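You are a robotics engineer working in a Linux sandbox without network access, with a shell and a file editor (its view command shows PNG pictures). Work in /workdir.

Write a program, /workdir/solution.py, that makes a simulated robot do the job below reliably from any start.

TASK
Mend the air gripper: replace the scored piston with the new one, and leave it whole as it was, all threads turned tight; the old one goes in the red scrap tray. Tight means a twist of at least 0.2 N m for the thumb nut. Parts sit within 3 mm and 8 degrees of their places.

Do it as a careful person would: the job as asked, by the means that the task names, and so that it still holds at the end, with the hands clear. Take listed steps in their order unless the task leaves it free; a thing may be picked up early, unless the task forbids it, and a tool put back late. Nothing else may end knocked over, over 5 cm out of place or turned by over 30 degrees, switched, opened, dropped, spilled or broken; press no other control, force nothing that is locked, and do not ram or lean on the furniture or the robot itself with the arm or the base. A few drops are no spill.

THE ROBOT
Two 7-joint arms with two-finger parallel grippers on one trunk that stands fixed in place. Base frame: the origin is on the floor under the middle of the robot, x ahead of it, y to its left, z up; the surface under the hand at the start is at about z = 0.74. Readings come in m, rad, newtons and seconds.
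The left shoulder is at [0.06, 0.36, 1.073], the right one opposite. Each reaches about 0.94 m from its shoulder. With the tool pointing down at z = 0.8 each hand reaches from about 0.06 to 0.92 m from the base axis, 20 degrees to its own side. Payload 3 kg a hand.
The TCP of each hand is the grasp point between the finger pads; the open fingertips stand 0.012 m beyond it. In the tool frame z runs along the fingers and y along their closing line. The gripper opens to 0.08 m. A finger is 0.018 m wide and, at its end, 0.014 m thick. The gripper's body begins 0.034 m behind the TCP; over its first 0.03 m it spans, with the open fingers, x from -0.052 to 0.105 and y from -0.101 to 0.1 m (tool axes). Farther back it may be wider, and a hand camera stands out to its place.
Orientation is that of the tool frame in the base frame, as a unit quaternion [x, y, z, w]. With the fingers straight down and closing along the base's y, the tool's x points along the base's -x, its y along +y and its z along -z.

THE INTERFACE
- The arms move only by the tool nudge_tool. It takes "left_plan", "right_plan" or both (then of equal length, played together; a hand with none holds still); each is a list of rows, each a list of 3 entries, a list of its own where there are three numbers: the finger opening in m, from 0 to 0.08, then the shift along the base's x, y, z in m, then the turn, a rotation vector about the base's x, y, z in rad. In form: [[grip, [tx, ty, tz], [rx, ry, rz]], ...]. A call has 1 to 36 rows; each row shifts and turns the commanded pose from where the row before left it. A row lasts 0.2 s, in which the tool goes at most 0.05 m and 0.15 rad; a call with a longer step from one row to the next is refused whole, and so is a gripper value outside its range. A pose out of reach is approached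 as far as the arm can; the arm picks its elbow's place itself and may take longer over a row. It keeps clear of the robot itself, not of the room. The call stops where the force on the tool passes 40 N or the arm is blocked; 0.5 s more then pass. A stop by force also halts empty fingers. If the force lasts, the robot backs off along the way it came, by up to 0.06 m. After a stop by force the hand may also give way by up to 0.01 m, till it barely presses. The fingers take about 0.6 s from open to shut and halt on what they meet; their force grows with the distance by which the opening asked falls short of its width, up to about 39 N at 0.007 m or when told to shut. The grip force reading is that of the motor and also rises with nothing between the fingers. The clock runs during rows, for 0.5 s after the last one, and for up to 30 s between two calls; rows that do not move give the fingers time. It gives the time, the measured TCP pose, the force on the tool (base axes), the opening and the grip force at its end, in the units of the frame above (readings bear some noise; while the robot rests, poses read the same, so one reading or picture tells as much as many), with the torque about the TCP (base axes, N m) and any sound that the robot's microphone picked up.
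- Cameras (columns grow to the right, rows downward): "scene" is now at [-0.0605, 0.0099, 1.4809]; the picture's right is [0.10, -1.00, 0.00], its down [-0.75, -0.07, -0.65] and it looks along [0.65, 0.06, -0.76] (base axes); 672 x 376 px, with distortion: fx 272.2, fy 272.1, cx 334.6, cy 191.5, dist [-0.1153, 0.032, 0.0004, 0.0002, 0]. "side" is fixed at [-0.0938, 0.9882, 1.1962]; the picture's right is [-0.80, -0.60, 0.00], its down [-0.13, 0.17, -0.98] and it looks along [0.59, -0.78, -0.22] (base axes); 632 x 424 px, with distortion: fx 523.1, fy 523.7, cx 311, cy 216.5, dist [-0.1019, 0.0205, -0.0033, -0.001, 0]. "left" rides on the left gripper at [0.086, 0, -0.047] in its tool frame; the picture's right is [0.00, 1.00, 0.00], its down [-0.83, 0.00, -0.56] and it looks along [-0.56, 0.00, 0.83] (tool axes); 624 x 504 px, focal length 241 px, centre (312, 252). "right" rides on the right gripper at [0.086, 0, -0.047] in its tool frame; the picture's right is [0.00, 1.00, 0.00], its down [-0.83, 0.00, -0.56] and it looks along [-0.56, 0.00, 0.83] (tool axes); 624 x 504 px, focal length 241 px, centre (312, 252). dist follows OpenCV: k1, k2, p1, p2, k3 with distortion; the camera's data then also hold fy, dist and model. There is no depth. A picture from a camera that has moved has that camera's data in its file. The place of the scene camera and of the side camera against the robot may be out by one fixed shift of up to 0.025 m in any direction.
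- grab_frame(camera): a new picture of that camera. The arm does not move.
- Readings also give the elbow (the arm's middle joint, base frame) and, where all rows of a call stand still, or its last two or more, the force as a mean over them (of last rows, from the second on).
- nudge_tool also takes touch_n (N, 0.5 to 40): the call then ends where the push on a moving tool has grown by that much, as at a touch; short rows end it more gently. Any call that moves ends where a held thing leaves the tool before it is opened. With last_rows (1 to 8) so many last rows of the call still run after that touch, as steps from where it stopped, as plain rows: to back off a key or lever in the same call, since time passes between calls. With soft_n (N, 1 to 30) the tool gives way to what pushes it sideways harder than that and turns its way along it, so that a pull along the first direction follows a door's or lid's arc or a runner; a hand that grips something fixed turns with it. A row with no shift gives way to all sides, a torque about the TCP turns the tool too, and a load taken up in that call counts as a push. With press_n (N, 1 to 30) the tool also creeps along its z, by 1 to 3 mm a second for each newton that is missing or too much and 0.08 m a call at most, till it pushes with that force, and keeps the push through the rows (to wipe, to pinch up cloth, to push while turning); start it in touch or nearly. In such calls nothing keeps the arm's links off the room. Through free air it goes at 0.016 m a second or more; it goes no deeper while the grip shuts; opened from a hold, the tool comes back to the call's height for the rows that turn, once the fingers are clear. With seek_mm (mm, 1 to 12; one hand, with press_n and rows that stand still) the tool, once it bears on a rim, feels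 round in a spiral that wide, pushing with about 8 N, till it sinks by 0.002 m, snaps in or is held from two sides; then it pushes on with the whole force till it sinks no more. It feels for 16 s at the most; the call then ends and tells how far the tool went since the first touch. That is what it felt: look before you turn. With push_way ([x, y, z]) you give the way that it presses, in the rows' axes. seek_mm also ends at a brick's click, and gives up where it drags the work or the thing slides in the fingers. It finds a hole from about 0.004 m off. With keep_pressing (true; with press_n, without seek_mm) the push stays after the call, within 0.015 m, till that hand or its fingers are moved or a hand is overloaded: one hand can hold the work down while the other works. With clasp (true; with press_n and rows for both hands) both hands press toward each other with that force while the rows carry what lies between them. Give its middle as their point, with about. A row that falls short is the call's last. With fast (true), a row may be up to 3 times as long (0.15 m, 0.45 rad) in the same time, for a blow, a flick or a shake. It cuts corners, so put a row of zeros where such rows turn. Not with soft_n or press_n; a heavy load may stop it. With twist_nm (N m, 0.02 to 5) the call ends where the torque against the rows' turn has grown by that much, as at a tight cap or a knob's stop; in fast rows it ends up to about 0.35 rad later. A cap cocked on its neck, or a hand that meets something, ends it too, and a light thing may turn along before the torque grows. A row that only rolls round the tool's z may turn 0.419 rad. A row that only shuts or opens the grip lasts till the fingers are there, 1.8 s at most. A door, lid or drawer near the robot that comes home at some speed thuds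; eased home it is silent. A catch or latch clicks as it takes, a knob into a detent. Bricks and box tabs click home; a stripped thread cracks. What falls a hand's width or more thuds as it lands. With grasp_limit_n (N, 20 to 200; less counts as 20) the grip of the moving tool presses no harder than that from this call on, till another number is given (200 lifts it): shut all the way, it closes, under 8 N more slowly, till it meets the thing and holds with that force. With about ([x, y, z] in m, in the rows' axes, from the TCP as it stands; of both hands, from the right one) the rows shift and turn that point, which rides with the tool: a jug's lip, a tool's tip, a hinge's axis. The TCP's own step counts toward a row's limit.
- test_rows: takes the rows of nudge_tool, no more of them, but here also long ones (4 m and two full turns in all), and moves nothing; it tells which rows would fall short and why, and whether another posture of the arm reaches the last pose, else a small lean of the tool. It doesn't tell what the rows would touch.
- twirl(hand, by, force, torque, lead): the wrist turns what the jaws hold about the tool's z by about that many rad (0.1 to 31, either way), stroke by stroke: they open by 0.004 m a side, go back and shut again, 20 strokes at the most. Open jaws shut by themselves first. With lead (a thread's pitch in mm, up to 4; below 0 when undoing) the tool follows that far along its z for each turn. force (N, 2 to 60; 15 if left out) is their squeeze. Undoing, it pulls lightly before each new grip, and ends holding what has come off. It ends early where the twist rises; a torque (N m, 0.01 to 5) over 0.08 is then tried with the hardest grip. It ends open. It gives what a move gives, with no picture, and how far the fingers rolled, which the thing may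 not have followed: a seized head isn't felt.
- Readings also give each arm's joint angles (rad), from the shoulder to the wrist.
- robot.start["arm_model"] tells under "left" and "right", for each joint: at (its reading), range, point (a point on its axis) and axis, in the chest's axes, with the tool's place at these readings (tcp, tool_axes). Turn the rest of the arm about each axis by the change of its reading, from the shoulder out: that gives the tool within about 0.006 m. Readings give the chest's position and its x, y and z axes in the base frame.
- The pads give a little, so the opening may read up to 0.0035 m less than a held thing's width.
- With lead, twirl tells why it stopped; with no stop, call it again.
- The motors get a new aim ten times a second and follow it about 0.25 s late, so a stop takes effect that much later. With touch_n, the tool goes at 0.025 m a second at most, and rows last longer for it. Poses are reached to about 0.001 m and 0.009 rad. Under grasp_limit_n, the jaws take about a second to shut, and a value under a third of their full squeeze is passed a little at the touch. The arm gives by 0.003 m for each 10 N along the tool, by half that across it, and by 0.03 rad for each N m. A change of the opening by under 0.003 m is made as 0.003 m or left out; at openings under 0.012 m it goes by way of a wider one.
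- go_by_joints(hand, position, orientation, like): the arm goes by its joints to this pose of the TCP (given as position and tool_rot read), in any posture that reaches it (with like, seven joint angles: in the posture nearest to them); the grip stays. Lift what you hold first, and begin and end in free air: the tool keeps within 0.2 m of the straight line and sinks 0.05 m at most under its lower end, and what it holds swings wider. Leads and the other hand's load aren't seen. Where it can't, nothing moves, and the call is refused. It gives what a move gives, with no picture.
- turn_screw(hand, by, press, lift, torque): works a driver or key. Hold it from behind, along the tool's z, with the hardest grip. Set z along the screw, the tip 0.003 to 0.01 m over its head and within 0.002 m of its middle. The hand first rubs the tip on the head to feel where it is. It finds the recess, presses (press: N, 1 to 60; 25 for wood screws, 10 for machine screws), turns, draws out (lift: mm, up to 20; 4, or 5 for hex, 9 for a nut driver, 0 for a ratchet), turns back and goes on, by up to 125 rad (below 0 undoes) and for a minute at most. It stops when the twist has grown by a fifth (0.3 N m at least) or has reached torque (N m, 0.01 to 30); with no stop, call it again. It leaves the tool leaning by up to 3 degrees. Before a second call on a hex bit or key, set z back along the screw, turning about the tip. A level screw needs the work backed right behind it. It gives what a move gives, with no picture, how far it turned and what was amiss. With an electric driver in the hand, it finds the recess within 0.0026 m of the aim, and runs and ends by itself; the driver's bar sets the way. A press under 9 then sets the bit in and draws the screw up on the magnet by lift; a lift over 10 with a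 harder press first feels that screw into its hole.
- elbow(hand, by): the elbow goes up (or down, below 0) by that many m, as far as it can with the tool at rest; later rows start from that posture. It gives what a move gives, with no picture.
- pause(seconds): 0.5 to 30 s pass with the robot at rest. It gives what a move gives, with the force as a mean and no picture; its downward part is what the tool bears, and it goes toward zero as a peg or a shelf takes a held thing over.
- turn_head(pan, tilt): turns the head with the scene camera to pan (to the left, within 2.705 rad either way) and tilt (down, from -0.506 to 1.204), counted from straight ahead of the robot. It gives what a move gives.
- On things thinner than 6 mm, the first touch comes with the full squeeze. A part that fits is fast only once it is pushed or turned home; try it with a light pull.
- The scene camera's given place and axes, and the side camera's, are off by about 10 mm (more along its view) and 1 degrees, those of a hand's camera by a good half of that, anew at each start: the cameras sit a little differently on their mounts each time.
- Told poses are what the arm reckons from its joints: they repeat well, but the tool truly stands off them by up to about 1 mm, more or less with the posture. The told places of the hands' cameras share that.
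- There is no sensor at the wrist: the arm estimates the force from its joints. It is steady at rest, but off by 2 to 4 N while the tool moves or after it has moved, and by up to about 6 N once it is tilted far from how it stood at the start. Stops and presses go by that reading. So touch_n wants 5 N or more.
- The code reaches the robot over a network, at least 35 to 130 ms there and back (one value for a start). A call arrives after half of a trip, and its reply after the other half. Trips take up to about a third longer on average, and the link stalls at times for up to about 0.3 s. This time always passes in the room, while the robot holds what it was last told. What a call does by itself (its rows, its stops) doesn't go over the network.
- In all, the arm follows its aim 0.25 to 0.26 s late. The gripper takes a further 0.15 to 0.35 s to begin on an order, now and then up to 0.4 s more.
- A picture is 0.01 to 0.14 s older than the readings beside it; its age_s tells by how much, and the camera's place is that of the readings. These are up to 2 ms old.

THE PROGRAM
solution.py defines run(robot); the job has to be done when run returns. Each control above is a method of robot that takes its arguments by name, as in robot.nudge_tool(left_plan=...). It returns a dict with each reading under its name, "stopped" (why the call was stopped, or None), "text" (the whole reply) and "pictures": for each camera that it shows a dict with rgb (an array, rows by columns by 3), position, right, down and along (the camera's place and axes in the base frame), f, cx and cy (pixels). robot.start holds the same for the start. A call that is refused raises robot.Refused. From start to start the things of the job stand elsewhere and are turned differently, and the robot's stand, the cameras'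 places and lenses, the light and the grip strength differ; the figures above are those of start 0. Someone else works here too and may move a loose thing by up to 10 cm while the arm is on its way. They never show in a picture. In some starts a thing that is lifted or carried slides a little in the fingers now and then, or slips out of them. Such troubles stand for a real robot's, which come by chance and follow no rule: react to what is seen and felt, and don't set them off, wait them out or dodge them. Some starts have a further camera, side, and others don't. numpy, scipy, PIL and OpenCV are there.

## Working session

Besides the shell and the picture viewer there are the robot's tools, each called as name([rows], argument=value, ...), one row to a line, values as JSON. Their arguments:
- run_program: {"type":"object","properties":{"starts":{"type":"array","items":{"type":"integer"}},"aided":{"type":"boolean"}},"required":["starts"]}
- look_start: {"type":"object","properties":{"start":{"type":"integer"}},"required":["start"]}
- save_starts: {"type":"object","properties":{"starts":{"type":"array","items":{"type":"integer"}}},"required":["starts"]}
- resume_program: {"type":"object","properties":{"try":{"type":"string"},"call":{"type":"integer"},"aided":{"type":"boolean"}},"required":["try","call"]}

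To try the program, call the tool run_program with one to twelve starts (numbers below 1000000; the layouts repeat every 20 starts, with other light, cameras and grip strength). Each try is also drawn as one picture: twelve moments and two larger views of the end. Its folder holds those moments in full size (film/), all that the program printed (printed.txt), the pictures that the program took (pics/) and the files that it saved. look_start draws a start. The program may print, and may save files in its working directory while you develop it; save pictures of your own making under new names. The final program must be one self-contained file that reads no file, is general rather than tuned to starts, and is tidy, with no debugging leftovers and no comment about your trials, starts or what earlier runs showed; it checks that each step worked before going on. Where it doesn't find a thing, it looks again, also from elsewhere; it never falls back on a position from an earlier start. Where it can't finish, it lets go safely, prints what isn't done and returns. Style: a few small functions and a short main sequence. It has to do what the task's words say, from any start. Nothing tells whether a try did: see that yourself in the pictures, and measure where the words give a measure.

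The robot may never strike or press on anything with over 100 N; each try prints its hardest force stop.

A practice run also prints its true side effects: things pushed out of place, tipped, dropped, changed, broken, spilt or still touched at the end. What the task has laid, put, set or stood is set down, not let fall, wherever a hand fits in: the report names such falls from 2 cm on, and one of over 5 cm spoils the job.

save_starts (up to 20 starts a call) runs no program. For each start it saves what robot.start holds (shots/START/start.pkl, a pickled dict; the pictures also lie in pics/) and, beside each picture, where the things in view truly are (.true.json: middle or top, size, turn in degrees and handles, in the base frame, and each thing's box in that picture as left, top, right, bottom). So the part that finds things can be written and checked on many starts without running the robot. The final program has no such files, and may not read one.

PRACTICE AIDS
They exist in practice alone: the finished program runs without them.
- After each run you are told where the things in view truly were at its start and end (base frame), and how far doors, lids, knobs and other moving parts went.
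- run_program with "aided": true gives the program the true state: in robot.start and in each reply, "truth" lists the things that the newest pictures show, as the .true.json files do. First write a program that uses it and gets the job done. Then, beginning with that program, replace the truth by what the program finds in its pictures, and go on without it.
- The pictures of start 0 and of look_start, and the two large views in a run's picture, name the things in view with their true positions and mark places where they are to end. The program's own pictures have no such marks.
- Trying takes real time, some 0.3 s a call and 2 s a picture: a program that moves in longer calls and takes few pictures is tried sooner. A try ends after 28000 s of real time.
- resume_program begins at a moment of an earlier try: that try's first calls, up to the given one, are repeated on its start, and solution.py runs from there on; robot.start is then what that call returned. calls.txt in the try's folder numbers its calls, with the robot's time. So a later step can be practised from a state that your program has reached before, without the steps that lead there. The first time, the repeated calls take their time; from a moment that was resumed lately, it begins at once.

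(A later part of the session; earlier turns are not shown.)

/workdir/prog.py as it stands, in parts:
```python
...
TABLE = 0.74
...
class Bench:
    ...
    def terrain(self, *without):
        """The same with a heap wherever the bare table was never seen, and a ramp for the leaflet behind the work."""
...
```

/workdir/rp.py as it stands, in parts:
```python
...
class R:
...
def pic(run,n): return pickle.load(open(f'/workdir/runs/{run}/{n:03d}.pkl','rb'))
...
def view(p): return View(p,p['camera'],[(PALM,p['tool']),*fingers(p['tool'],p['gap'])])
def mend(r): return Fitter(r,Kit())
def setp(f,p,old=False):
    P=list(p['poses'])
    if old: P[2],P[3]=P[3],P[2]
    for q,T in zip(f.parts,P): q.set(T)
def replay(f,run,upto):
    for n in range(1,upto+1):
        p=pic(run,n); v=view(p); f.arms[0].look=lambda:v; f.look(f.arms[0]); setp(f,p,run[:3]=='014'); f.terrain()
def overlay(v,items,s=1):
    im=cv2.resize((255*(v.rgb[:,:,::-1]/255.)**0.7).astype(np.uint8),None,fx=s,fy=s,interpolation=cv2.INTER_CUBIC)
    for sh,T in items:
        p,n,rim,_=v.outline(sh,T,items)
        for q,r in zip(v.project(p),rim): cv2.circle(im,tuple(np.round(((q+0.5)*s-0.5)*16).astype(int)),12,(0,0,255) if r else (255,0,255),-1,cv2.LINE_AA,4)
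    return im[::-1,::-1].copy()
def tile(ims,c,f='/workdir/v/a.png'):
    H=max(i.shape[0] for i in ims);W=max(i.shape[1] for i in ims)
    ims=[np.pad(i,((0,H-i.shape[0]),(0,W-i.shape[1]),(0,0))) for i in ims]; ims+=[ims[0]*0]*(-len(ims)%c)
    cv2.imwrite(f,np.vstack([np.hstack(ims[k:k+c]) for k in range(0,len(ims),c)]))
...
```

```bash
cd /workdir; for s in 42 43 44 45 51 54 60; do echo "== $s"; awk '/BRING thumb nut -> air/{f=1} f' runs/020_start$s/log.txt | grep 'twirl\|hold\|examined\|INJECT\|SEEK' | sed 's/thumb nut at//; s/the twist at the wrist rose to the torque asked for/TQ/' | cut -c1-110; done
```

```text
== 42
  examined -> True  [520 -59 750] h0 t0 ERR [-0.4 -0.4 0.5] true y-88.0 t0
  hold ok 1.41 vs 1.42 by 0.0  [669 79 870] h0 t0 ERR [0.4 -1.0 0.0] true y-88.0 t0
  twirl False rolled 1.606 yaw -134 t=1173.1 None
  twirl False rolled 1.606 yaw -134 t=1183.7 None
  twirl True rolled 1.082 yaw -121 t=1201.7 TQ
  twirl True rolled 0.0 yaw -42 t=1217.1 TQ
  examined -> True  [670 79 848] h-0 t0 ERR [-0.3 -1.0 0.5] true y-107.0 t0
  examined -> True  [470 210 750] h-0 t0 ERR [-0.0 -0.8 0.5] true y-91.0 t0
  hold ok 1.33 vs 1.34 by 0.0  [670 219 870] h-0 t0 ERR [0.0 -0.3 -0.6] true y-91.0 t0
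INJECT at row 1 of 3 lift
  examined -> True  [670 219 857] h0 t0 ERR [-0.1 -1.1 0.6] true y-90.0 t0
  hold ok 1.33 vs 1.33 by 0.0  [670 218 871] h48 t0 ERR [-0.3 -0.8 0.6] true y-137.0 t0
  twirl False rolled 1.606 yaw -134 t=1397.8 None
  twirl False rolled 1.606 yaw -134 t=1408.4 None
  twirl True rolled 1.257 yaw -135 t=1427.9 TQ
  twirl True rolled 0.035 yaw -49 t=1443.8 TQ
  examined -> True  [670 219 848] h0 t0 ERR [0.0 -1.2 0.1] true y-154.0 t0
== 43
  examined -> True  [399 -30 750] h-0 t0 ERR [-0.5 0.4 0.5] true y-91.0 t0
  hold ok 1.32 vs 1.33 by 0.0  [569 80 870] h-0 t0 ERR [-0.5 -0.9 0.3] true y-92.0 t0
  twirl False rolled 1.606 yaw -134 t=1010.9 None
  twirl False rolled 1.606 yaw -134 t=1021.0 None
  twirl True rolled 1.082 yaw -123 t=1039.0 TQ
  twirl True rolled 0.035 yaw -46 t=1054.3 TQ
  examined -> True  [570 80 848] h0 t0 ERR [-0.4 -0.4 -0.2] true y-110.0 t0
  examined -> True  [570 420 750] h-0 t0 ERR [-0.0 -0.3 0.5] true y-91.0 t0
  hold ok 1.32 vs 1.33 by 0.0  [570 220 870] h0 t0 ERR [0.2 -1.2 0.5] true y-91.0 t0
  twirl False rolled 1.606 yaw -134 t=1192.9 None
  twirl False rolled 1.606 yaw -134 t=1203.0 None
  twirl True rolled 1.1 yaw -126 t=1221.3 TQ
  twirl True rolled 0.0 yaw -42 t=1236.5 TQ
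  examined -> True  [570 220 848] h-0 t0 ERR [-0.2 -0.1 0.1] true y-115.0 t0
== 44
  examined -> True  [510 -40 750] h0 t0 ERR [-0.0 0.4 0.5] true y-92.0 t0
INJECT at row 6 of 12 across
  examined -> True  [598 26 749] h3 t4 ERR [-0.1 -0.6 -1.0] true y-92.0 t0
  examined -> True  [598 26 750] h0 t0 ERR [0.4 -0.6 0.5] true y-92.0 t0
INJECT at row 0 of 18 across
  examined -> True  [599 26 750] h-0 t0 ERR [-0.3 0.5 0.5] true y-94.0 t0
  hold ok 1.36 vs 1.37 by 0.0  [670 80 871] h-120 t0 ERR [0.5 0.4 0.5] true y146.0 t0
  twirl False rolled 1.606 yaw -134 t=1234.2 None
  twirl False rolled 1.606 yaw -134 t=1244.7 None
  twirl False rolled 1.606 yaw -133 t=1255.3 None
  twirl True rolled 0.297 yaw -64 t=1272.8 TQ
  twirl True rolled 0.506 yaw -77 t=1289.6 TQ
  examined -> True  [670 79 848] h0 t0 ERR [0.0 -0.5 0.1] true y120.0 t0
  examined -> True  [470 220 750] h-0 t0 ERR [-0.3 0.5 0.5] true y-92.0 t0
  hold ok 1.35 vs 1.35 by 0.0  [670 220 870] h-0 t0 ERR [-0.2 -0.1 -0.6] true y-92.0 t0
  hold ok 1.34 vs 1.35 by 0.0  [470 221 761] h-0 t0 ERR [0.5 -0.3 -0.3] true y-119.0 t0
  examined -> True  [470 220 750] h-0 t0 ERR [0.3 -0.3 0.5] true y-119.0 t0
  hold ok 1.35 vs 1.35 by 0.0  [670 219 871] h0 t0 ERR [-0.1 0.3 -0.5] true y-118.0 t0
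  twirl False rolled 1.606 yaw -133 t=1470.2 None
  twirl False rolled 1.606 yaw -134 t=1480.4 None
  twirl True rolled 1.1 yaw -125 t=1498.5 TQ
  twirl True rolled 0.384 yaw -72 t=1515.7 TQ
  examined -> True  [670 220 848] h-0 t0 ERR [0.1 -0.3 0.1] true y-145.0 t0
== 45
  examined -> True  [420 -92 750] h-0 t0 ERR [0.3 -0.7 0.5] true y-91.0 t0
  hold ok 1.29 vs 1.30 by 0.0  [621 -69 871] h-0 t0 ERR [0.5 -0.6 0.5] true y-91.0 t0
  twirl False rolled 1.606 yaw -133 t=1125.5 None
  twirl False rolled 1.606 yaw -134 t=1135.6 None
  twirl True rolled 1.1 yaw -123 t=1153.6 TQ
  twirl True rolled 0.017 yaw -45 t=1169.0 TQ
  examined -> True  [621 -71 849] h0 t0 ERR [0.6 -0.5 1.1] true y-113.0 t0
  examined -> True  [461 190 750] h-0 t0 ERR [0.7 -0.4 0.5] true y-91.0 t0
  hold ok 1.31 vs 1.31 by 0.0  [620 71 871] h0 t0 ERR [0.7 -0.4 0.8] true y-91.0 t0
  twirl False rolled 1.606 yaw -134 t=1307.4 None
  twirl False rolled 1.606 yaw -134 t=1317.5 None
  twirl True rolled 1.082 yaw -123 t=1335.7 TQ
  twirl True rolled 0.367 yaw -68 t=1352.1 TQ
  examined -> True  [620 69 849] h0 t0 ERR [0.4 -0.5 0.7] true y-113.0 t0
== 51
  examined -> True  [350 -77 751] h-80 t68 ERR [0.8 -0.1 -0.9] true y-95.0 t60
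  examined -> True  [350 -77 751] h-80 t68 ERR [0.7 0.1 -0.9] true y-95.0 t60
  hold ok 1.20 vs 1.29 by 0.0  [369 -21 761] h2 t0 ERR [0.3 -0.9 -0.3] true y-23.0 t6
  examined -> True  [370 -20 750] h0 t0 ERR [-0.2 0.2 0.5] true y-23.0 t0
  hold ok 1.36 vs 1.36 by 0.0  [569 -20 871] h0 t0 ERR [0.3 0.3 -0.4] true y-23.0 t0
  twirl False rolled 1.606 yaw -134 t=1187.0 None
  twirl False rolled 1.606 yaw -134 t=1197.6 None
  twirl True rolled 1.1 yaw -121 t=1216.0 TQ
  twirl True rolled 0.0 yaw -42 t=1231.3 TQ
  examined -> True  [570 -20 848] h-0 t0 ERR [0.0 -0.4 -0.1] true y-46.0 t0
  examined -> True  [570 319 750] h-0 t0 ERR [-0.2 0.4 0.5] true y-91.0 t0
INJECT at row 0 of 3 lift
  examined -> True  [570 320 750] h0 t0 ERR [0.2 -0.2 0.5] true y-91.0 t0
  hold ok 1.36 vs 1.37 by 0.0  [570 120 870] h-0 t0 ERR [0.4 0.4 0.1] true y-91.0 t0
  twirl False rolled 1.606 yaw -134 t=1396.1 None
  twirl False rolled 1.606 yaw -134 t=1406.3 None
  twirl True rolled 1.1 yaw -127 t=1424.6 TQ
  twirl True rolled 0.017 yaw -45 t=1440.1 TQ
  examined -> True  [570 120 847] h0 t0 ERR [0.2 -0.3 -0.6] true y-116.0 t0
== 54
  examined -> True  [443 40 750] h-0 t0 ERR [-0.5 0.6 0.5] true y-76.0 t0
  hold ok 1.27 vs 1.28 by 0.0  [570 81 870] h-15 t0 ERR [-0.3 2.0 0.1] true y-91.0 t0
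  twirl False rolled 1.606 yaw -134 t=1124.8 None
  twirl False rolled 1.606 yaw -134 t=1135.2 None
  twirl True rolled 1.1 yaw -123 t=1153.7 TQ
  twirl True rolled 0.384 yaw -68 t=1171.0 TQ
  examined -> True  [570 80 848] h-0 t0 ERR [0.1 0.5 -0.4] true y-112.0 t0
  examined -> True  [450 379 750] h-0 t0 ERR [-0.5 0.5 0.5] true y-91.0 t0
  hold ok 1.26 vs 1.27 by 0.0  [570 221 871] h-0 t0 ERR [-0.4 -0.5 -0.4] true y-91.0 t1
  twirl False rolled 1.606 yaw -134 t=1314.6 None
  twirl False rolled 1.606 yaw -134 t=1324.7 None
  twirl True rolled 1.1 yaw -122 t=1342.7 TQ
  twirl True rolled 0.262 yaw -60 t=1359.3 TQ
  examined -> True  [570 221 848] h0 t0 ERR [-0.2 0.7 -0.4] true y-106.0 t0
== 60
  examined -> True  [380 20 750] h0 t0 ERR [-0.1 -0.2 0.5] true y-90.0 t0
  hold ok 1.34 vs 1.34 by 0.0  [570 79 870] h0 t0 ERR [-0.1 -0.6 -0.6] true y-90.0 t0
  twirl False rolled 1.606 yaw -133 t=995.6 None
  twirl False rolled 1.606 yaw -134 t=1005.7 None
  twirl True rolled 1.1 yaw -122 t=1023.6 TQ
  twirl True rolled 0.035 yaw -44 t=1039.3 TQ
  examined -> True  [570 79 848] h0 t0 ERR [0.2 -0.7 -0.1] true y-111.0 t0
  examined -> True  [550 419 750] h-0 t0 ERR [0.3 0.0 0.5] true y-90.0 t0
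  hold ok 1.32 vs 1.33 by 0.0  [571 220 870] h0 t0 ERR [-0.4 0.1 0.1] true y-90.0 t0
  twirl False rolled 1.606 yaw -133 t=1179.5 None
  twirl False rolled 1.606 yaw -134 t=1189.6 None
  twirl True rolled 1.1 yaw -126 t=1207.6 TQ
  twirl True rolled 0.017 yaw -44 t=1223.2 TQ
  examined -> True  [570 219 848] h-0 t0 ERR [0.2 -0.6 0.0] true y-116.0 t0
```

```bash
cd /workdir; show(){ grep -n "$2" runs/020_start$1/log.txt | head -1 | cut -d: -f1 | { read n; sed -n "$((n-$3)),$((n+$4))p" runs/020_start$1/log.txt | cut -c1-175; }; echo; }; show 46 "no room" 32 3; show 48 "met something" 30 2;
```

```text
   pic 60 c449
    . c451 t=759.5 l p=[619.2 -50.4 1003.6] e=[-0.9 -0.3 -0.1] y-90 l0 F=[0 1 2] gap=79.9 sq=0  
   pic 61 c453
  fit 0.25 moved 5.7 guide plate at [625 -48 876] h-3 t0 ERR [171.6 12.4 119.1] true y-94.0 t0
  anyhow 0.38 guide plate at [717 -81 768] h4 t0 ERR [263.8 -21.0 10.9] true y-94.0 t0
  examined -> False guide plate at [0 0 -983] h0 t0 ERR [-453.0 60.0 -1740.0] true y-94.0 t0
 find guide plate
    . c455 t=770.3 l p=[450.1 150.4 1119.8] e=[0.1 0.4 -0.2] y0 l15 F=[-1 2 0] gap=79.9 sq=0  
   pic 62 c457
    . c459 t=775.0 l p=[620.2 219.5 1099.7] e=[0.2 -0.5 -0.3] y-90 l20 F=[-0 1 0] gap=79.9 sq=0  
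   pic 63 c461
    . c463 t=779.1 l p=[500.7 -100.8 1100.1] e=[0.7 -0.8 0.1] y-90 l10 F=[-0 -0 0] gap=79.9 sq=0  
   pic 64 c465
  examine guide plate [453 -43 751]
    . c467 t=783.9 l p=[451.9 -42.9 877.8] e=[-0.6 -0.4 -0.3] y0 l0 F=[0 0 2] gap=79.9 sq=0  
   pic 65 c469
    . c471 t=788.6 l p=[452.1 -42.9 878.0] e=[-0.4 -0.4 -0.1] y-90 l0 F=[0 0 1] gap=79.9 sq=0  
   pic 66 c473
  anyhow 0.66 guide plate at [453 -60 756] h-4 t0 ERR [-0.2 -0.5 -0.5] true y-94.0 t0
  examined -> True guide plate at [453 -60 757] h-4 t0 ERR [-0.2 -0.4 0.0] true y-94.0 t0
  examine guide plate [453 -60 757]
    . c475 t=798.6 l p=[452.7 -61.0 884.2] e=[-0.1 -0.6 0.4] y0 l0 F=[0 1 2] gap=79.9 sq=0  
   pic 67 c477
    . c479 t=803.3 l p=[452.4 -60.9 883.8] e=[-0.4 -0.5 0.0] y-90 l0 F=[0 -0 0] gap=79.9 sq=0  
   pic 68 c481
  fit 0.66 moved 0.7 guide plate at [453 -61 756] h-4 t0 ERR [-0.3 -0.7 -0.6] true y-94.0 t0
  examined -> True guide plate at [453 -61 757] h-4 t0 ERR [-0.2 -0.7 0.0] true y-94.0 t0
    . c483 t=811.9 l p=[500.7 -33.6 806.6] e=[0.3 -0.4 0.4] y0 l12 F=[-1 -0 -1] gap=2.7 sq=0  
    . c484 t=814.1 l p=[500.6 -32.9 769.7] e=[0.2 0.3 0.3] y0 l12 F=[0 2 0] gap=2.7 sq=0  
    . c485 t=816.5 l p=[467.3 -52.7 771.9] e=[1.6 0.5 2.5] y0 l12 F=[4 4 7] gap=2.4 sq=0  
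    . c486 t=817.8 l p=[471.4 -50.6 771.1] e=[-3.0 -2.4 1.7] y0 l12 F=[-0 1 2] gap=2.7 sq=0  STOP stopped in row 2 (left hand): the force on the tool passed its limit a
  PUSHED guide plate at [420 -80 759] h-4 t0 ERR [-22.3 -12.2 2.5] true y-90.0 t0
PRINT Trying again: there was no room to grasp the guide plate.
  examine guide plate [420 -80 759]
    . c488 t=819.8 l p=[420.0 -80.2 886.3] e=[0.3 0.0 0.0] y0 l0 F=[-1 1 0] gap=79.9 sq=0  
   pic 69 c490

    . c777 t=1226.4 l p=[520.4 209.7 794.3] e=[0.4 -0.3 -0.3] y-135 l-40 F=[-1 -1 -2] gap=19.8 sq=50  
   pic 117 c779
  hold ok 0.81 vs 0.89 by 0.0 jaw at [522 220 784] h48 t50 ERR [1.5 -2.5 0.1] true y135.0 t50
    . c780 t=1230.9 l p=[520.2 210.0 784.1] e=[0.2 0.0 9.5] y-135 l-40 F=[-1 -0 -2] gap=19.8 sq=50  STOP stopped in row 10 (left hand): the force on the tool changed by as muc
  lowered ok short -0.5
    . c781 t=1232.0 l p=[520.3 209.9 784.2] e=[0.1 -0.1 0.1] y-135 l-40 F=[-1 -1 1] gap=39.8 sq=0  
  examine jaw [522 221 774]
    . c783 t=1236.9 l p=[522.1 220.9 869.8] e=[-0.4 0.3 -0.2] y0 l0 F=[0 -0 -2] gap=80.0 sq=0  
   pic 118 c785
    . c787 t=1241.5 l p=[522.6 220.6 870.2] e=[0.1 0.0 0.2] y-90 l0 F=[1 0 -1] gap=80.0 sq=0  
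   pic 119 c789
  fit 0.37 moved 12.9 jaw at [523 234 773] h40 t51 ERR [-4.7 8.8 21.1] true y147.0 t90
  anyhow 0.41 jaw at [524 235 771] h48 t49 ERR [-4.1 9.8 19.3] true y147.0 t90
  examined -> False jaw at [0 0 -961] h0 t0 ERR [-528.0 -225.0 -1713.0] true y147.0 t90
 find jaw
    . c791 t=1254.3 l p=[450.0 149.3 1119.9] e=[0.0 -0.7 -0.1] y0 l15 F=[0 -0 -1] gap=80.0 sq=0  
   pic 120 c793
    . c795 t=1258.9 l p=[620.0 219.5 1099.1] e=[0.0 -0.5 -0.9] y-90 l20 F=[-0 -1 -1] gap=80.0 sq=0  
   pic 121 c797
    . c799 t=1262.8 l p=[500.6 -100.0 1099.6] e=[0.6 0.0 -0.4] y-90 l10 F=[1 -0 -1] gap=80.0 sq=0  
   pic 122 c801
  examine jaw [540 237 748]
    . c803 t=1267.4 l p=[540.8 237.1 843.9] e=[0.8 -0.4 -0.1] y0 l0 F=[0 0 -0] gap=80.0 sq=0  
   pic 123 c805
    . c807 t=1272.0 l p=[539.8 236.9 844.2] e=[-0.2 -0.6 0.2] y-90 l0 F=[-1 -1 0] gap=80.0 sq=0  
   pic 124 c809
  anyhow 0.76 jaw at [527 224 752] h-41 t90 ERR [-0.7 -0.6 0.2] true y147.0 t90
  examined -> True jaw at [527 224 752] h-41 t90 ERR [-0.7 -0.6 0.2] true y147.0 t90
    . c811 t=1283.3 l p=[525.5 210.0 798.8] e=[0.4 -0.2 -0.2] y-123 l50 F=[2 -1 -1] gap=43.8 sq=0  
    . c812 t=1285.0 l p=[525.6 210.2 784.2] e=[0.5 -0.0 29.3] y-123 l50 F=[3 1 -1] gap=43.8 sq=0  STOP stopped in row 4 (left hand): the force on the tool changed by as much
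PRINT Trying again: the left hand has met something on its way down.
  examine jaw [527 224 752]
    . c814 t=1289.7 l p=[526.2 223.9 847.9] e=[-1.2 -0.4 -0.3] y0 l0 F=[0 0 -1] gap=80.0 sq=0  
```

```bash
cd /workdir; show(){ grep -n "$2" runs/020_start$1/log.txt | head -1 | cut -d: -f1 | { read n; sed -n "$((n-$3)),$((n+$4))p" runs/020_start$1/log.txt | cut -c1-175; }; echo; }; show 49 "met something" 36 2; tail -60 runs/020_start50/log.txt | head -24 | cut -c1-220; grep -n "INJECT\|PRINT" runs/020_start50/log.txt | head -4
```

```text
   pic 36 c326
    . c328 t=594.8 l p=[620.2 220.0 1099.8] e=[0.2 0.0 -0.2] y-90 l20 F=[-1 0 1] gap=79.8 sq=0  
   pic 37 c330
    . c332 t=599.8 l p=[501.6 -99.9 1099.8] e=[1.6 0.1 -0.2] y-90 l10 F=[-0 2 1] gap=79.8 sq=0  
   pic 38 c334
  examine jaw [338 -73 748]
    . c336 t=605.6 l p=[336.9 -72.6 844.4] e=[-0.6 -0.1 0.4] y0 l0 F=[-0 1 0] gap=79.8 sq=0  
   pic 39 c338
    . c340 t=610.4 l p=[336.9 -72.7 844.1] e=[-0.6 -0.2 0.1] y-90 l0 F=[0 2 1] gap=79.8 sq=0  
   pic 40 c342
  anyhow 0.73 jaw at [340 -88 752] h-138 t89 ERR [-0.4 0.1 0.3] true y9.0 t90
  examined -> True jaw at [340 -88 752] h-138 t89 ERR [-0.4 0.1 0.3] true y9.0 t90
  examine jaw [339 -88 752]
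    . c344 t=623.0 l p=[340.6 -88.4 848.0] e=[1.1 -0.5 -0.3] y0 l0 F=[1 2 1] gap=79.8 sq=0  
   pic 41 c346
    . c348 t=627.7 l p=[339.3 -88.6 848.3] e=[-0.2 -0.7 0.0] y-90 l0 F=[0 2 3] gap=79.8 sq=0  
   pic 42 c350
  fit 0.72 moved 0.3 jaw at [339 -88 752] h-136 t89 ERR [-0.7 -0.0 0.4] true y9.0 t90
  examined -> True jaw at [339 -88 752] h-136 t89 ERR [-0.7 -0.0 0.4] true y9.0 t90
    . c352 t=637.6 l p=[372.3 -144.6 797.8] e=[0.6 -0.3 0.4] y0 l0 F=[0 0 1] gap=1.5 sq=0  
    . c353 t=639.8 l p=[371.6 -144.6 763.7] e=[-0.1 -0.3 0.4] y0 l0 F=[-0 -0 2] gap=1.5 sq=0  
    . c354 t=645.4 l p=[312.2 -41.3 763.2] e=[0.5 -0.9 -0.1] y0 l0 F=[-0 1 2] gap=1.5 sq=0  
    . c355 t=646.4 l p=[316.4 -49.4 763.1] e=[-0.3 -0.3 -0.2] y0 l0 F=[0 2 2] gap=1.5 sq=0  
  PUSHED jaw at [280 15 752] h-136 t89 ERR [0.8 9.0 0.3] true y23.0 t90
PRINT Trying again: there was no room to grasp the jaw.
  examine jaw [280 15 752]
    . c357 t=648.2 l p=[279.7 14.9 848.3] e=[0.0 -0.1 0.0] y0 l0 F=[-1 2 1] gap=80.2 sq=0  
   pic 43 c359
    . c361 t=653.0 l p=[280.0 14.5 848.6] e=[0.3 -0.5 0.3] y-90 l0 F=[-1 1 2] gap=80.2 sq=0  
   pic 44 c363
  fit 0.70 moved 11.5 jaw at [279 6 752] h-134 t90 ERR [0.1 -0.4 0.4] true y23.0 t90
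  anyhow 0.71 jaw at [279 5 752] h50 t90 ERR [0.0 -0.5 0.1] true y23.0 t90
  examined -> True jaw at [279 5 752] h50 t90 ERR [0.0 -0.5 0.1] true y23.0 t90
    . c364 t=667.0 l p=[421.1 520.6 1100.6] e=[1.1 0.6 0.6] y0 l0 F=[-0 1 1] gap=80.2 sq=0  
    . c366 t=671.8 r p=[268.2 15.8 798.1] e=[-0.1 0.8 -0.1] y114 l38 F=[0 -1 -0] gap=44.1 sq=0  
    . c367 t=674.2 r p=[268.0 16.6 767.9] e=[-0.3 1.6 12.4] y114 l38 F=[-1 -1 -0] gap=44.1 sq=0  STOP stopped in row 6 (right hand): the force on the tool changed by as muc
PRINT Trying again: the right hand has met something on its way down.
  examine jaw [279 5 752]
    . c368 t=678.8 r p=[420.0 -522.8 1100.2] e=[0.0 -2.8 0.2] y0 l0 F=[-0 -1 0] gap=80.2 sq=0  

    . c584 t=940.9 l p=[559.8 322.9 875.4] e=[-0.2 0.8 0.4] y-0 l0 F=[-2 -0 0] gap=79.7 sq=0  
   pic 82 c586
    . c588 t=945.5 l p=[559.6 321.8 874.9] e=[-0.4 -0.3 -0.1] y-90 l0 F=[-2 -1 -0] gap=79.7 sq=0  
   pic 83 c590
  fit 0.20 moved 7.6 jaw at [561 315 779] h2 t26 ERR [2.2 43.8 20.5] true y-92.0 t91
  anyhow 0.81 jaw at [559 271 758] h-1 t91 ERR [0.4 -0.4 -1.2] true y-92.0 t91
  examined -> True jaw at [559 271 758] h-1 t91 ERR [0.4 -0.4 -1.2] true y-92.0 t91
  examine jaw [559 271 758]
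    . c592 t=958.1 l p=[558.5 269.8 853.9] e=[-0.9 -0.8 0.2] y0 l0 F=[-2 -1 -1] gap=79.7 sq=0  
   pic 84 c594
    . c596 t=962.7 l p=[559.2 270.6 853.1] e=[-0.2 0.0 -0.6] y-90 l0 F=[-1 -0 1] gap=79.7 sq=0  
   pic 85 c598
  fit 0.84 moved 0.8 jaw at [559 271 758] h-1 t91 ERR [0.0 0.2 -0.8] true y-92.0 t91
  examined -> True jaw at [559 271 758] h-1 t91 ERR [0.0 0.2 -0.8] true y-92.0 t91
    . c600 t=965.9 l p=[558.1 258.1 798.0] e=[-0.7 -0.1 0.6] y-91 l12 F=[-0 0 0] gap=43.7 sq=0  
    . c601 t=968.3 l p=[558.5 258.4 753.9] e=[-0.3 0.2 -0.5] y-91 l12 F=[-0 -0 2] gap=43.7 sq=0  
    . c602 t=970.2 l p=[558.4 258.4 753.9] e=[-0.4 0.2 -0.5] y-91 l12 F=[-0 -0 1] gap=23.9 sq=38  
    . c604 t=972.7 l p=[558.7 258.3 787.3] e=[-0.1 0.1 -0.1] y-91 l12 F=[-1 -0 -2] gap=23.9 sq=38  
    . c605 t=977.2 l p=[290.3 -80.2 794.3] e=[0.3 -0.2 0.5] y-91 l-40 F=[-2 -1 -2] gap=23.9 sq=38  
   pic 86 c607
  hold ok 1.38 vs 1.39 by 0.0 jaw at [290 -69 786] h0 t39 ERR [-0.8 -0.8 -0.8] true y90.0 t39
    . c608 t=981.3 l p=[290.4 -80.0 783.4] e=[0.4 0.0 9.6] y-91 l-40 F=[-2 -1 -0] gap=23.9 sq=38  STOP stopped in row 10 (left hand): the force on the tool changed by as muc
  lowered ok short -0.4
    . c609 t=982.6 l p=[290.4 -80.0 783.5] e=[0.0 0.0 0.1] y-91 l-40 F=[-2 -1 1] gap=44.0 sq=0  
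256:INJECT at row 4 of 6 lift
258:PRINT Trying again: the left hand was stopped on its way, or has lost its load.
323:INJECT at row 16 of 17 across
325:PRINT Trying again: the left hand was stopped on its way, or has lost its load.
```

```bash
cd /workdir; tail -36 runs/020_start50/log.txt | head -22 | cut -c1-260; echo; grep -v '^   pic' runs/020_start48/log.txt | awk '/BRING jaw -> air/{c++} c==2' | grep -v '^    \. ' | head -60 | cut -c1-140
```

```text
  examine jaw [291 -69 776]
   test_rows: left hand would fall short: row 2 (row 2: joint 5, 6 at its end (1 is at the shoulder); short by 0.021 m and 0.401 rad; another posture of the arm reaches the last pose)
    . c611 t=987.0 l p=[368.6 282.2 973.1] e=[-51.4 -237.8 -126.9] y0 l0 F=[-2 2 -0] gap=80.0 sq=0  STOP None
PRINT Trying again: the left hand was stopped on its way, or has lost its load.
  examine jaw [291 -69 776]
   test_rows: left hand would fall short: row 2 (row 2: joint 5, 6 at its end (1 is at the shoulder); short by 0.187 m and 0.367 rad; another posture of the arm reaches the last pose)
    . c613 t=988.2 l p=[368.9 284.4 973.3] e=[-51.1 -235.6 -126.7] y0 l0 F=[-2 2 0] gap=80.0 sq=0  STOP None
PRINT Trying again: the left hand was stopped on its way, or has lost its load.
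  examine jaw [291 -69 776]
   test_rows: left hand would fall short: row 1, 2 (row 1: joint 5, 6 at its end (1 is at the shoulder); short by 0.011 m and 0.035 rad; another posture of the arm reaches the last pose)
    . c615 t=989.4 l p=[369.9 287.0 974.4] e=[-50.1 -233.0 -125.6] y0 l0 F=[-2 1 -0] gap=80.0 sq=0  STOP None
PRINT Trying again: the left hand was stopped on its way, or has lost its load.
  examine jaw [291 -69 776]
   test_rows: left hand would fall short: row 2 (row 2: joint 5, 6 at its end (1 is at the shoulder); short by 0.189 m and 0.332 rad; another posture of the arm reaches the last pose)
    . c617 t=990.6 l p=[369.8 289.1 974.4] e=[-50.2 -230.9 -125.6] y0 l0 F=[-2 0 0] gap=80.0 sq=0  STOP None
PRINT Trying again: the left hand was stopped on its way, or has lost its load.
  examine jaw [291 -69 776]
   test_rows: left hand would fall short: row 2 (row 2: joint 5, 6 at its end (1 is at the shoulder); short by 0.19 m and 0.332 rad; another posture of the arm reaches the last pose)
    . c619 t=991.8 l p=[370.5 291.2 974.4] e=[-49.5 -228.8 -125.6] y0 l0 F=[-2 -0 -0] gap=80.0 sq=0  STOP None
PRINT Trying again: the left hand was stopped on its way, or has lost its load.
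  examine jaw [291 -69 776]
   test_rows: left hand would fall short: row 1, 2 (row 1: joint 5, 6 at its end (1 is at the shoulder); short by 0.012 m and 0.035 rad; another posture of the arm reaches the last pose)

BRING jaw -> air gripper t=1134.4 c723 wall=1930
  examine jaw [431 177 779]
  fit 0.90 moved 0.7 jaw at [431 177 779] h-0 t0 ERR [0.2 -1.0 -0.4] true y90.0 t0
  examined -> True jaw at [431 177 779] h-0 t0 ERR [0.3 -0.9 0.0] true y90.0 t0
INJECT at row 3 of 11 across
PRINT Trying again: the left hand was stopped on its way, or has lost its load.
  examine jaw [501 103 857]
  fit 0.29 moved 7.2 jaw at [507 106 856] h0 t0 ERR [13.5 43.7 104.4] true y-169.0 t90
  anyhow 0.78 jaw at [494 61 751] h-171 t90 ERR [-0.0 -0.7 -0.9] true y-169.0 t90
  examined -> True jaw at [494 61 751] h-171 t90 ERR [-0.0 -0.7 -0.9] true y-169.0 t90
  examine jaw [494 61 751]
  fit 0.78 moved 0.3 jaw at [494 61 751] h-166 t90 ERR [-0.3 -0.7 -0.8] true y-169.0 t90
  examined -> True jaw at [494 61 751] h-166 t90 ERR [-0.3 -0.7 -0.8] true y-169.0 t90
  PUSHED jaw at [494 181 751] h-166 t90 ERR [-14.3 25.4 -0.5] true y180.0 t90
PRINT Trying again: there was no room to grasp the jaw.
  examine jaw [494 181 751]
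  fit 0.28 moved 12.9 jaw at [505 177 752] h-165 t90 ERR [-3.1 20.9 -0.5] true y180.0 t90
  anyhow 0.79 jaw at [507 155 751] h-160 t90 ERR [-0.7 -0.9 -0.9] true y180.0 t90
  examined -> True jaw at [507 155 751] h-160 t90 ERR [-0.7 -0.9 -0.9] true y180.0 t90
  hold ok 0.81 vs 0.89 by 0.0 jaw at [522 220 784] h48 t50 ERR [1.5 -2.5 0.1] true y135.0 t50
  lowered ok short -0.5
  examine jaw [522 221 774]
  fit 0.37 moved 12.9 jaw at [523 234 773] h40 t51 ERR [-4.7 8.8 21.1] true y147.0 t90
  anyhow 0.41 jaw at [524 235 771] h48 t49 ERR [-4.1 9.8 19.3] true y147.0 t90
  examined -> False jaw at [0 0 -961] h0 t0 ERR [-528.0 -225.0 -1713.0] true y147.0 t90
 find jaw
  examine jaw [540 237 748]
  anyhow 0.76 jaw at [527 224 752] h-41 t90 ERR [-0.7 -0.6 0.2] true y147.0 t90
  examined -> True jaw at [527 224 752] h-41 t90 ERR [-0.7 -0.6 0.2] true y147.0 t90
PRINT Trying again: the left hand has met something on its way down.
  examine jaw [527 224 752]
  fit 0.73 moved 0.6 jaw at [527 224 752] h-42 t90 ERR [-0.6 -0.7 -0.5] true y147.0 t90
  examined -> True jaw at [527 224 752] h-42 t90 ERR [-0.6 -0.7 -0.5] true y147.0 t90
PRINT Trying again: the left hand has met something on its way down.
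  examine jaw [527 224 752]
  fit 0.73 moved 0.2 jaw at [527 224 752] h-46 t90 ERR [-0.8 -0.6 -0.5] true y147.0 t90
  examined -> True jaw at [527 224 752] h-46 t90 ERR [-0.8 -0.6 -0.5] true y147.0 t90
PRINT Trying again: the left hand has met something on its way down.
  examine jaw [527 224 752]
  fit 0.74 moved 0.7 jaw at [528 224 751] h-46 t90 ERR [-0.4 -0.8 -1.0] true y147.0 t90
  examined -> True jaw at [528 224 751] h-46 t90 ERR [-0.4 -0.8 -1.0] true y147.0 t90
PRINT Trying again: the left hand has met something on its way down.
  examine jaw [528 224 751]
  fit 0.75 moved 0.3 jaw at [527 224 751] h-49 t90 ERR [-0.7 -0.7 -0.9] true y147.0 t90
  examined -> True jaw at [527 224 751] h-49 t90 ERR [-0.7 -0.7 -0.9] true y147.0 t90
PRINT Trying again: the left hand has met something on its way down.
  examine jaw [527 224 751]
  fit 0.76 moved 0.2 jaw at [527 224 751] h-48 t90 ERR [-0.9 -0.7 -0.9] true y147.0 t90
  examined -> True jaw at [527 224 751] h-48 t90 ERR [-0.9 -0.7 -0.9] true y147.0 t90
PRINT Trying again: the left hand has met something on its way down.
  examine jaw [527 224 751]
  fit 0.75 moved 0.2 jaw at [527 224 751] h-50 t90 ERR [-0.7 -0.7 -0.8] true y147.0 t90
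  examined -> True jaw at [527 224 751] h-50 t90 ERR [-0.7 -0.7 -0.8] true y147.0 t90
PRINT Trying again: the left hand has met something on its way down.
  examine jaw [527 224 751]
  fit 0.75 moved 0.3 jaw at [527 224 751] h-51 t90 ERR [-0.6 -0.5 -0.7] true y147.0 t90
  examined -> True jaw at [527 224 751] h-51 t90 ERR [-0.6 -0.5 -0.7] true y147.0 t90
PRINT Trying again: the left hand has met something on its way down.
  examine jaw [528 224 751]
  fit 0.75 moved 0.4 jaw at [527 225 751] h-51 t90 ERR [-0.5 -0.5 -1.1] true y147.0 t90
```

```bash
cd /workdir; grep -v '^    \. ' runs/020_start47/log.txt | awk '/BRING jaw/{c++} c>=1' | head -48 | cut -c1-140; tail -22 runs/020_start46/log.txt | cut -c1-160
```

```text
BRING jaw -> None t=449.9 c256 wall=898
  examine jaw [620 81 847]
   pic 25 c260
   pic 26 c264
  fit 0.68 moved 0.5 jaw at [620 81 847] h1 t0 ERR [0.5 -0.2 -0.3] true y90.0 t0
  examined -> True jaw at [621 81 847] h1 t0 ERR [0.5 -0.1 -0.3] true y90.0 t0
INJECT at row 1 of 11 across
PRINT Trying again: the left hand was stopped on its way, or has lost its load.
  examine jaw [593 146 899]
   pic 27 c278
   pic 28 c282
  fit 0.30 moved 7.1 jaw at [596 141 899] h8 t0 ERR [-4.0 74.6 57.7] true y89.0 t67
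  anyhow 0.39 jaw at [595 120 841] h56 t96 ERR [-4.9 54.0 -0.1] true y89.0 t67
  examined -> False jaw at [0 0 -961] h0 t0 ERR [-600.0 -66.0 -1802.0] true y89.0 t67
 find jaw
   pic 29 c286
   pic 30 c290
   pic 31 c294
  examine jaw [430 -85 769]
   pic 32 c298
   pic 33 c302
  anyhow 0.20 jaw at [409 -56 772] h-163 t93 ERR [-190.9 -122.5 -68.7] true y89.0 t67
  examined -> False jaw at [0 0 -961] h0 t0 ERR [-600.0 -66.0 -1802.0] true y89.0 t67
  examine jaw [678 -245 748]
   pic 34 c307
   pic 35 c311
  anyhow 0.31 jaw at [667 -291 747] h180 t90 ERR [47.0 -316.7 -100.9] true y-90.0 t21
  examined -> False jaw at [0 0 -961] h0 t0 ERR [-600.0 -66.0 -1802.0] true y89.0 t67
  examine jaw [678 -298 748]
   pic 36 c315
   pic 37 c319
  anyhow 0.30 jaw at [666 -295 749] h-172 t91 ERR [46.2 -321.2 -99.2] true y-90.0 t21
  examined -> False jaw at [0 0 -961] h0 t0 ERR [-600.0 -66.0 -1802.0] true y89.0 t67
   pic 38 c324
   pic 39 c328
   pic 40 c332
  examine jaw [430 -88 769]
   pic 41 c336
   pic 42 c340
  anyhow 0.22 jaw at [405 -81 768] h-84 t128 ERR [-215.3 -107.3 -80.3] true y-90.0 t21
  examined -> False jaw at [0 0 -961] h0 t0 ERR [-600.0 -66.0 -1802.0] true y89.0 t67
  examine jaw [678 -240 748]
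   pic 43 c345
   pic 44 c349
  anyhow 0.33 jaw at [666 -289 748] h-168 t92 ERR [46.2 -314.9 -100.4] true y-90.0 t21
  examined -> False jaw at [0 0 -961] h0 t0 ERR [-600.0 -66.0 -1802.0] true y89.0 t67
  examine jaw [628 317 769]
   pic 45 c354
  examine guide plate [442 -68 757]
    . c552 t=930.1 l p=[441.3 -68.4 884.0] e=[-0.5 -0.1 0.2] y0 l0 F=[-1 1 2] gap=79.9 sq=0  
   pic 85 c554
    . c556 t=934.8 l p=[441.4 -68.3 884.0] e=[-0.4 -0.0 0.2] y-90 l0 F=[1 1 2] gap=79.9 sq=0  
   pic 86 c558
  fit 0.64 moved 0.6 guide plate at [442 -68 756] h-1 t0 ERR [-0.3 -0.1 -0.5] true y-90.0 t0
  examined -> True guide plate at [442 -68 757] h-1 t0 ERR [-0.3 -0.1 0.0] true y-90.0 t0
  PUSHED guide plate at [442 -68 757] h-1 t0 ERR [-0.3 -0.1 0.0] true y-90.0 t0
PRINT Trying again: there was no room to grasp the guide plate.
  examine guide plate [442 -68 757]
    . c560 t=943.8 l p=[442.5 -68.7 883.5] e=[0.8 -0.6 -0.3] y0 l0 F=[-0 1 1] gap=79.9 sq=0  
   pic 87 c562
    . c564 t=948.5 l p=[441.6 -68.2 883.6] e=[-0.1 -0.1 -0.2] y-90 l0 F=[-1 -2 1] gap=79.9 sq=0  
   pic 88 c566
  fit 0.66 moved 1.0 guide plate at [442 -68 756] h-1 t0 ERR [0.0 -0.2 -0.9] true y-90.0 t0
  examined -> True guide plate at [442 -68 757] h-1 t0 ERR [0.1 -0.2 0.0] true y-90.0 t0
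  PUSHED guide plate at [442 -68 757] h-1 t0 ERR [0.1 -0.2 0.0] true y-90.0 t0
PRINT Trying again: there was no room to grasp the guide plate.
PRINT The air gripper is not mended: the guide plate is not in its place.
    . c567 t=958.0 l p=[418.9 521.1 1099.5] e=[-1.1 1.1 -0.5] y0 l0 F=[1 -2 -1] gap=79.9 sq=0  
    . c568 t=959.2 r p=[419.8 -519.4 1099.3] e=[-0.2 0.6 -0.7] y0 l0 F=[2 1 1] gap=79.9 sq=0  
END 959.2 calls 568 wall 1778 cpu 125
```

```bash
cd /workdir; timeout 200 python3 - <<'E'
from rp import *
ims=[]
for run,n,k in (('020_start47',27,6),('020_start47',28,6),('020_start46',87,4),('020_start46',88,4),('020_start48',124,6),('020_start49',44,7)):
    p=pic(run,n); f=mend(R(0)); setp(f,p); v=view(p); ims.append(overlay(v,[(f.parts[k].shape,f.parts[k].pose)] if run[-2:] not in('47',) else []))
tile(ims,3)
E
```

```text
(no output)
```

View /workdir/v/a.png

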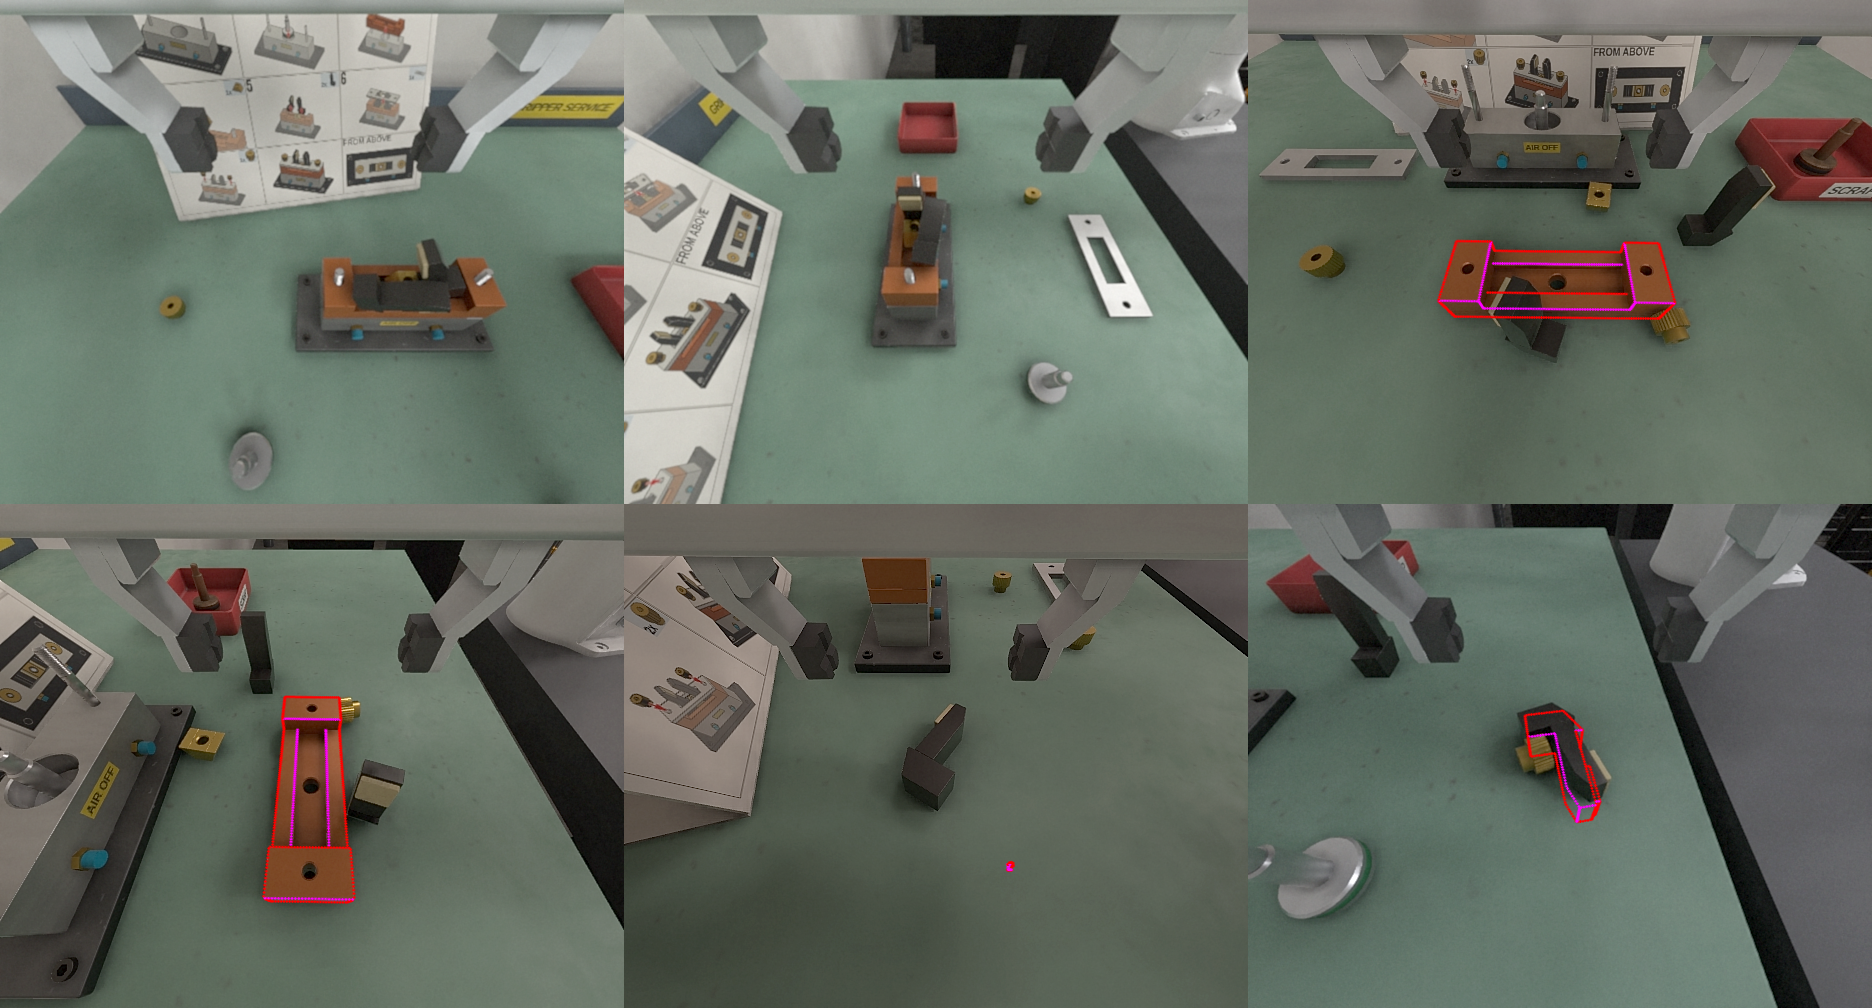

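```bash
cd /workdir; for f in runs/0{14,15,16,17,20}_start*/log.txt; do grep -B1 "held thing le" $f | grep -v '^--' | sed 's/ e=\[[^]]*\]//; s/F=\[[^]]*\]//; s/Mz=[-0-9.]*//; s/(left hand): the held.*//' | cut -c5-130 | sed "s|^|${f:5:11} |"; done | head -60; grep -h "slipped out" runs/0{14,15,16,17,20}_start*/printed.txt | sort | uniq -c
```

```text
014_start6/ . c212 t=364.9 l p=[619.6 -120.2 887.5] y-42 l0   gap=25.1  
014_start6/ . c213 t=366.4 l p=[561.3 -166.7 857.0] y-91 l0   gap=0.0 ['heard: thud'] STOP stopped in row 6 
014_start6/ . c769 t=1005.5 l p=[436.3 30.8 794.7] y-90 l0   gap=13.2  
014_start6/ . c770 t=1008.0 l p=[615.1 -47.6 850.2] y-90 l-0   gap=0.0  STOP stopped in row 10 
017_start26 . c243 t=442.3 l p=[619.8 17.5 908.7] y-90 l0   gap=53.8  
017_start26 . c244 t=443.9 l p=[565.1 84.9 905.1] y-90 l-0   gap=1.0  STOP stopped in row 6 
017_start28 . c297 t=509.4 l p=[569.3 -24.2 891.5] y-90 l0   gap=23.9  
017_start28 . c298 t=511.0 l p=[507.2 -25.9 891.5] y-90 l-0   gap=0.0 ['heard: thud'] STOP stopped in row 5 
017_start29 . c297 t=527.9 l p=[569.6 24.8 891.7] y-89 l0   gap=23.8  
017_start29 . c298 t=529.9 l p=[474.8 -16.0 830.5] y-90 l-0   gap=0.0 ['heard: thud'] STOP stopped in row 7 grep: runs/015_start*/log.txt: No such file or directory
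```

```bash
cd /workdir; grep -v '^   pic' runs/020_start49/log.txt | awk '/BRING jaw/{c++} c>=1' | head -34 | cut -c1-150; timeout 200 python3 - <<'E'
from rp import *
ims=[]
for run,n,k in (('020_start49',42,7),('020_start50',85,6),('020_start46',68,4)):
    f=mend(R(0)); replay(f,run,n); 
    im=cv2.applyColorMap(np.uint8(((f.terrain()-TABLE)/0.12).clip(0,1)**0.5*255),cv2.COLORMAP_JET)
    ims.append(im[80:560,20:330].transpose(1,0,2)[::-1,::-1].copy())
tile(ims,3)
E
```

```text
BRING jaw -> None t=461.9 c256 wall=932
  examine jaw [570 80 847]
    . c258 t=466.2 l p=[569.8 79.8 943.1] e=[-0.2 -0.2 0.1] y0 l0 F=[2 -1 0] gap=79.8 sq=0  
    . c262 t=470.9 l p=[570.3 79.4 943.2] e=[0.3 -0.6 0.2] y-90 l0 F=[2 1 0] gap=79.8 sq=0  
  fit 0.69 moved 1.3 jaw at [570 80 848] h2 t0 ERR [-0.2 0.1 1.2] true y90.0 t0
  examined -> True jaw at [570 80 848] h2 t0 ERR [-0.2 0.3 1.2] true y90.0 t0
    . c266 t=474.2 l p=[570.1 73.8 920.6] e=[0.1 -0.5 0.7] y-88 l0 F=[1 -0 0] gap=43.7 sq=0  
    . c267 t=477.3 l p=[569.7 74.5 861.3] e=[-0.3 0.2 0.1] y-88 l0 F=[1 1 0] gap=43.7 sq=0  
    . c268 t=479.4 l p=[570.0 74.7 861.5] e=[0.0 0.4 0.3] y-88 l0 F=[1 1 0] gap=23.9 sq=42  
    . c270 t=481.7 l p=[570.2 74.0 891.8] e=[0.2 -0.3 -0.5] y-88 l0 F=[2 -1 -3] gap=23.9 sq=42  
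INJECT at row 6 of 14 across
    . c273 t=486.3 l p=[509.0 -32.3 872.1] e=[49.0 87.7 69.8] y-90 l-0 F=[1 -0 2] gap=0.0 sq=32  STOP injected
PRINT Trying again: the left hand was stopped on its way, or has lost its load.
    . c274 t=487.7 l p=[509.0 -32.3 872.1] e=[0.0 0.0 0.0] y-89 l-0 F=[1 -0 2] gap=20.1 sq=0  
  examine jaw [509 -27 859]
    . c276 t=491.4 l p=[509.5 -27.5 955.5] e=[0.6 -0.5 0.7] y-0 l0 F=[-0 1 -0] gap=79.4 sq=0  
    . c280 t=496.1 l p=[509.0 -27.6 955.2] e=[0.1 -0.6 0.4] y-90 l0 F=[0 1 1] gap=79.4 sq=0  
  fit 0.24 moved 6.9 jaw at [506 -33 858] h-3 t0 ERR [-64.1 -52.0 11.2] true y-90.0 t0
  anyhow 0.49 jaw at [555 14 866] h-177 t15 ERR [-14.7 -4.8 19.4] true y-90.0 t0
  examined -> True jaw at [555 14 866] h-177 t15 ERR [-14.7 -4.8 19.4] true y-90.0 t0
  examine jaw [555 14 866]
    . c284 t=508.4 l p=[556.2 13.3 962.4] e=[0.9 -1.0 0.0] y0 l0 F=[0 0 1] gap=79.4 sq=0  
    . c288 t=513.1 l p=[555.4 14.3 962.2] e=[0.1 0.0 -0.2] y-90 l0 F=[-0 1 1] gap=79.4 sq=0  
  fit 0.42 moved 7.4 jaw at [559 20 865] h-177 t15 ERR [-10.9 1.4 18.2] true y-90.0 t0
  anyhow 0.51 jaw at [570 20 864] h-176 t0 ERR [-0.3 1.2 16.6] true y-90.0 t0
  examined -> True jaw at [570 20 864] h-176 t0 ERR [-0.2 1.1 16.6] true y-90.0 t0
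    . c292 t=526.8 l p=[570.5 26.6 935.0] e=[1.2 0.5 -0.3] y94 l0 F=[1 1 2] gap=44.5 sq=0  
    . c293 t=530.0 l p=[570.0 25.6 876.4] e=[0.7 -0.5 -0.2] y94 l0 F=[0 1 3] gap=44.5 sq=0  
    . c294 t=532.1 l p=[569.8 25.6 876.8] e=[0.5 -0.5 0.2] y94 l0 F=[1 1 6] gap=23.9 sq=42  
    . c296 t=536.0 l p=[569.3 25.5 948.5] e=[0.0 -0.6 0.3] y94 l0 F=[2 1 -1] gap=23.9 sq=42  
    . c297 t=541.6 l p=[461.5 -120.6 809.1] e=[1.5 -0.6 6.9] y-90 l-0 F=[3 2 11] gap=23.9 sq=42  
  hold SLID 0.79 vs 1.47 by 17.3 jaw at [461 -116 779] h0 t2 ERR [-0.7 -0.6 -0.2] true y90.0 t0
    . c301 t=545.1 l p=[458.5 -119.9 819.4] e=[-1.5 0.1 -0.2] y-90 l-0 F=[1 -1 -3] gap=23.9 sq=43  
INJECT at row 0 of 2 across
```

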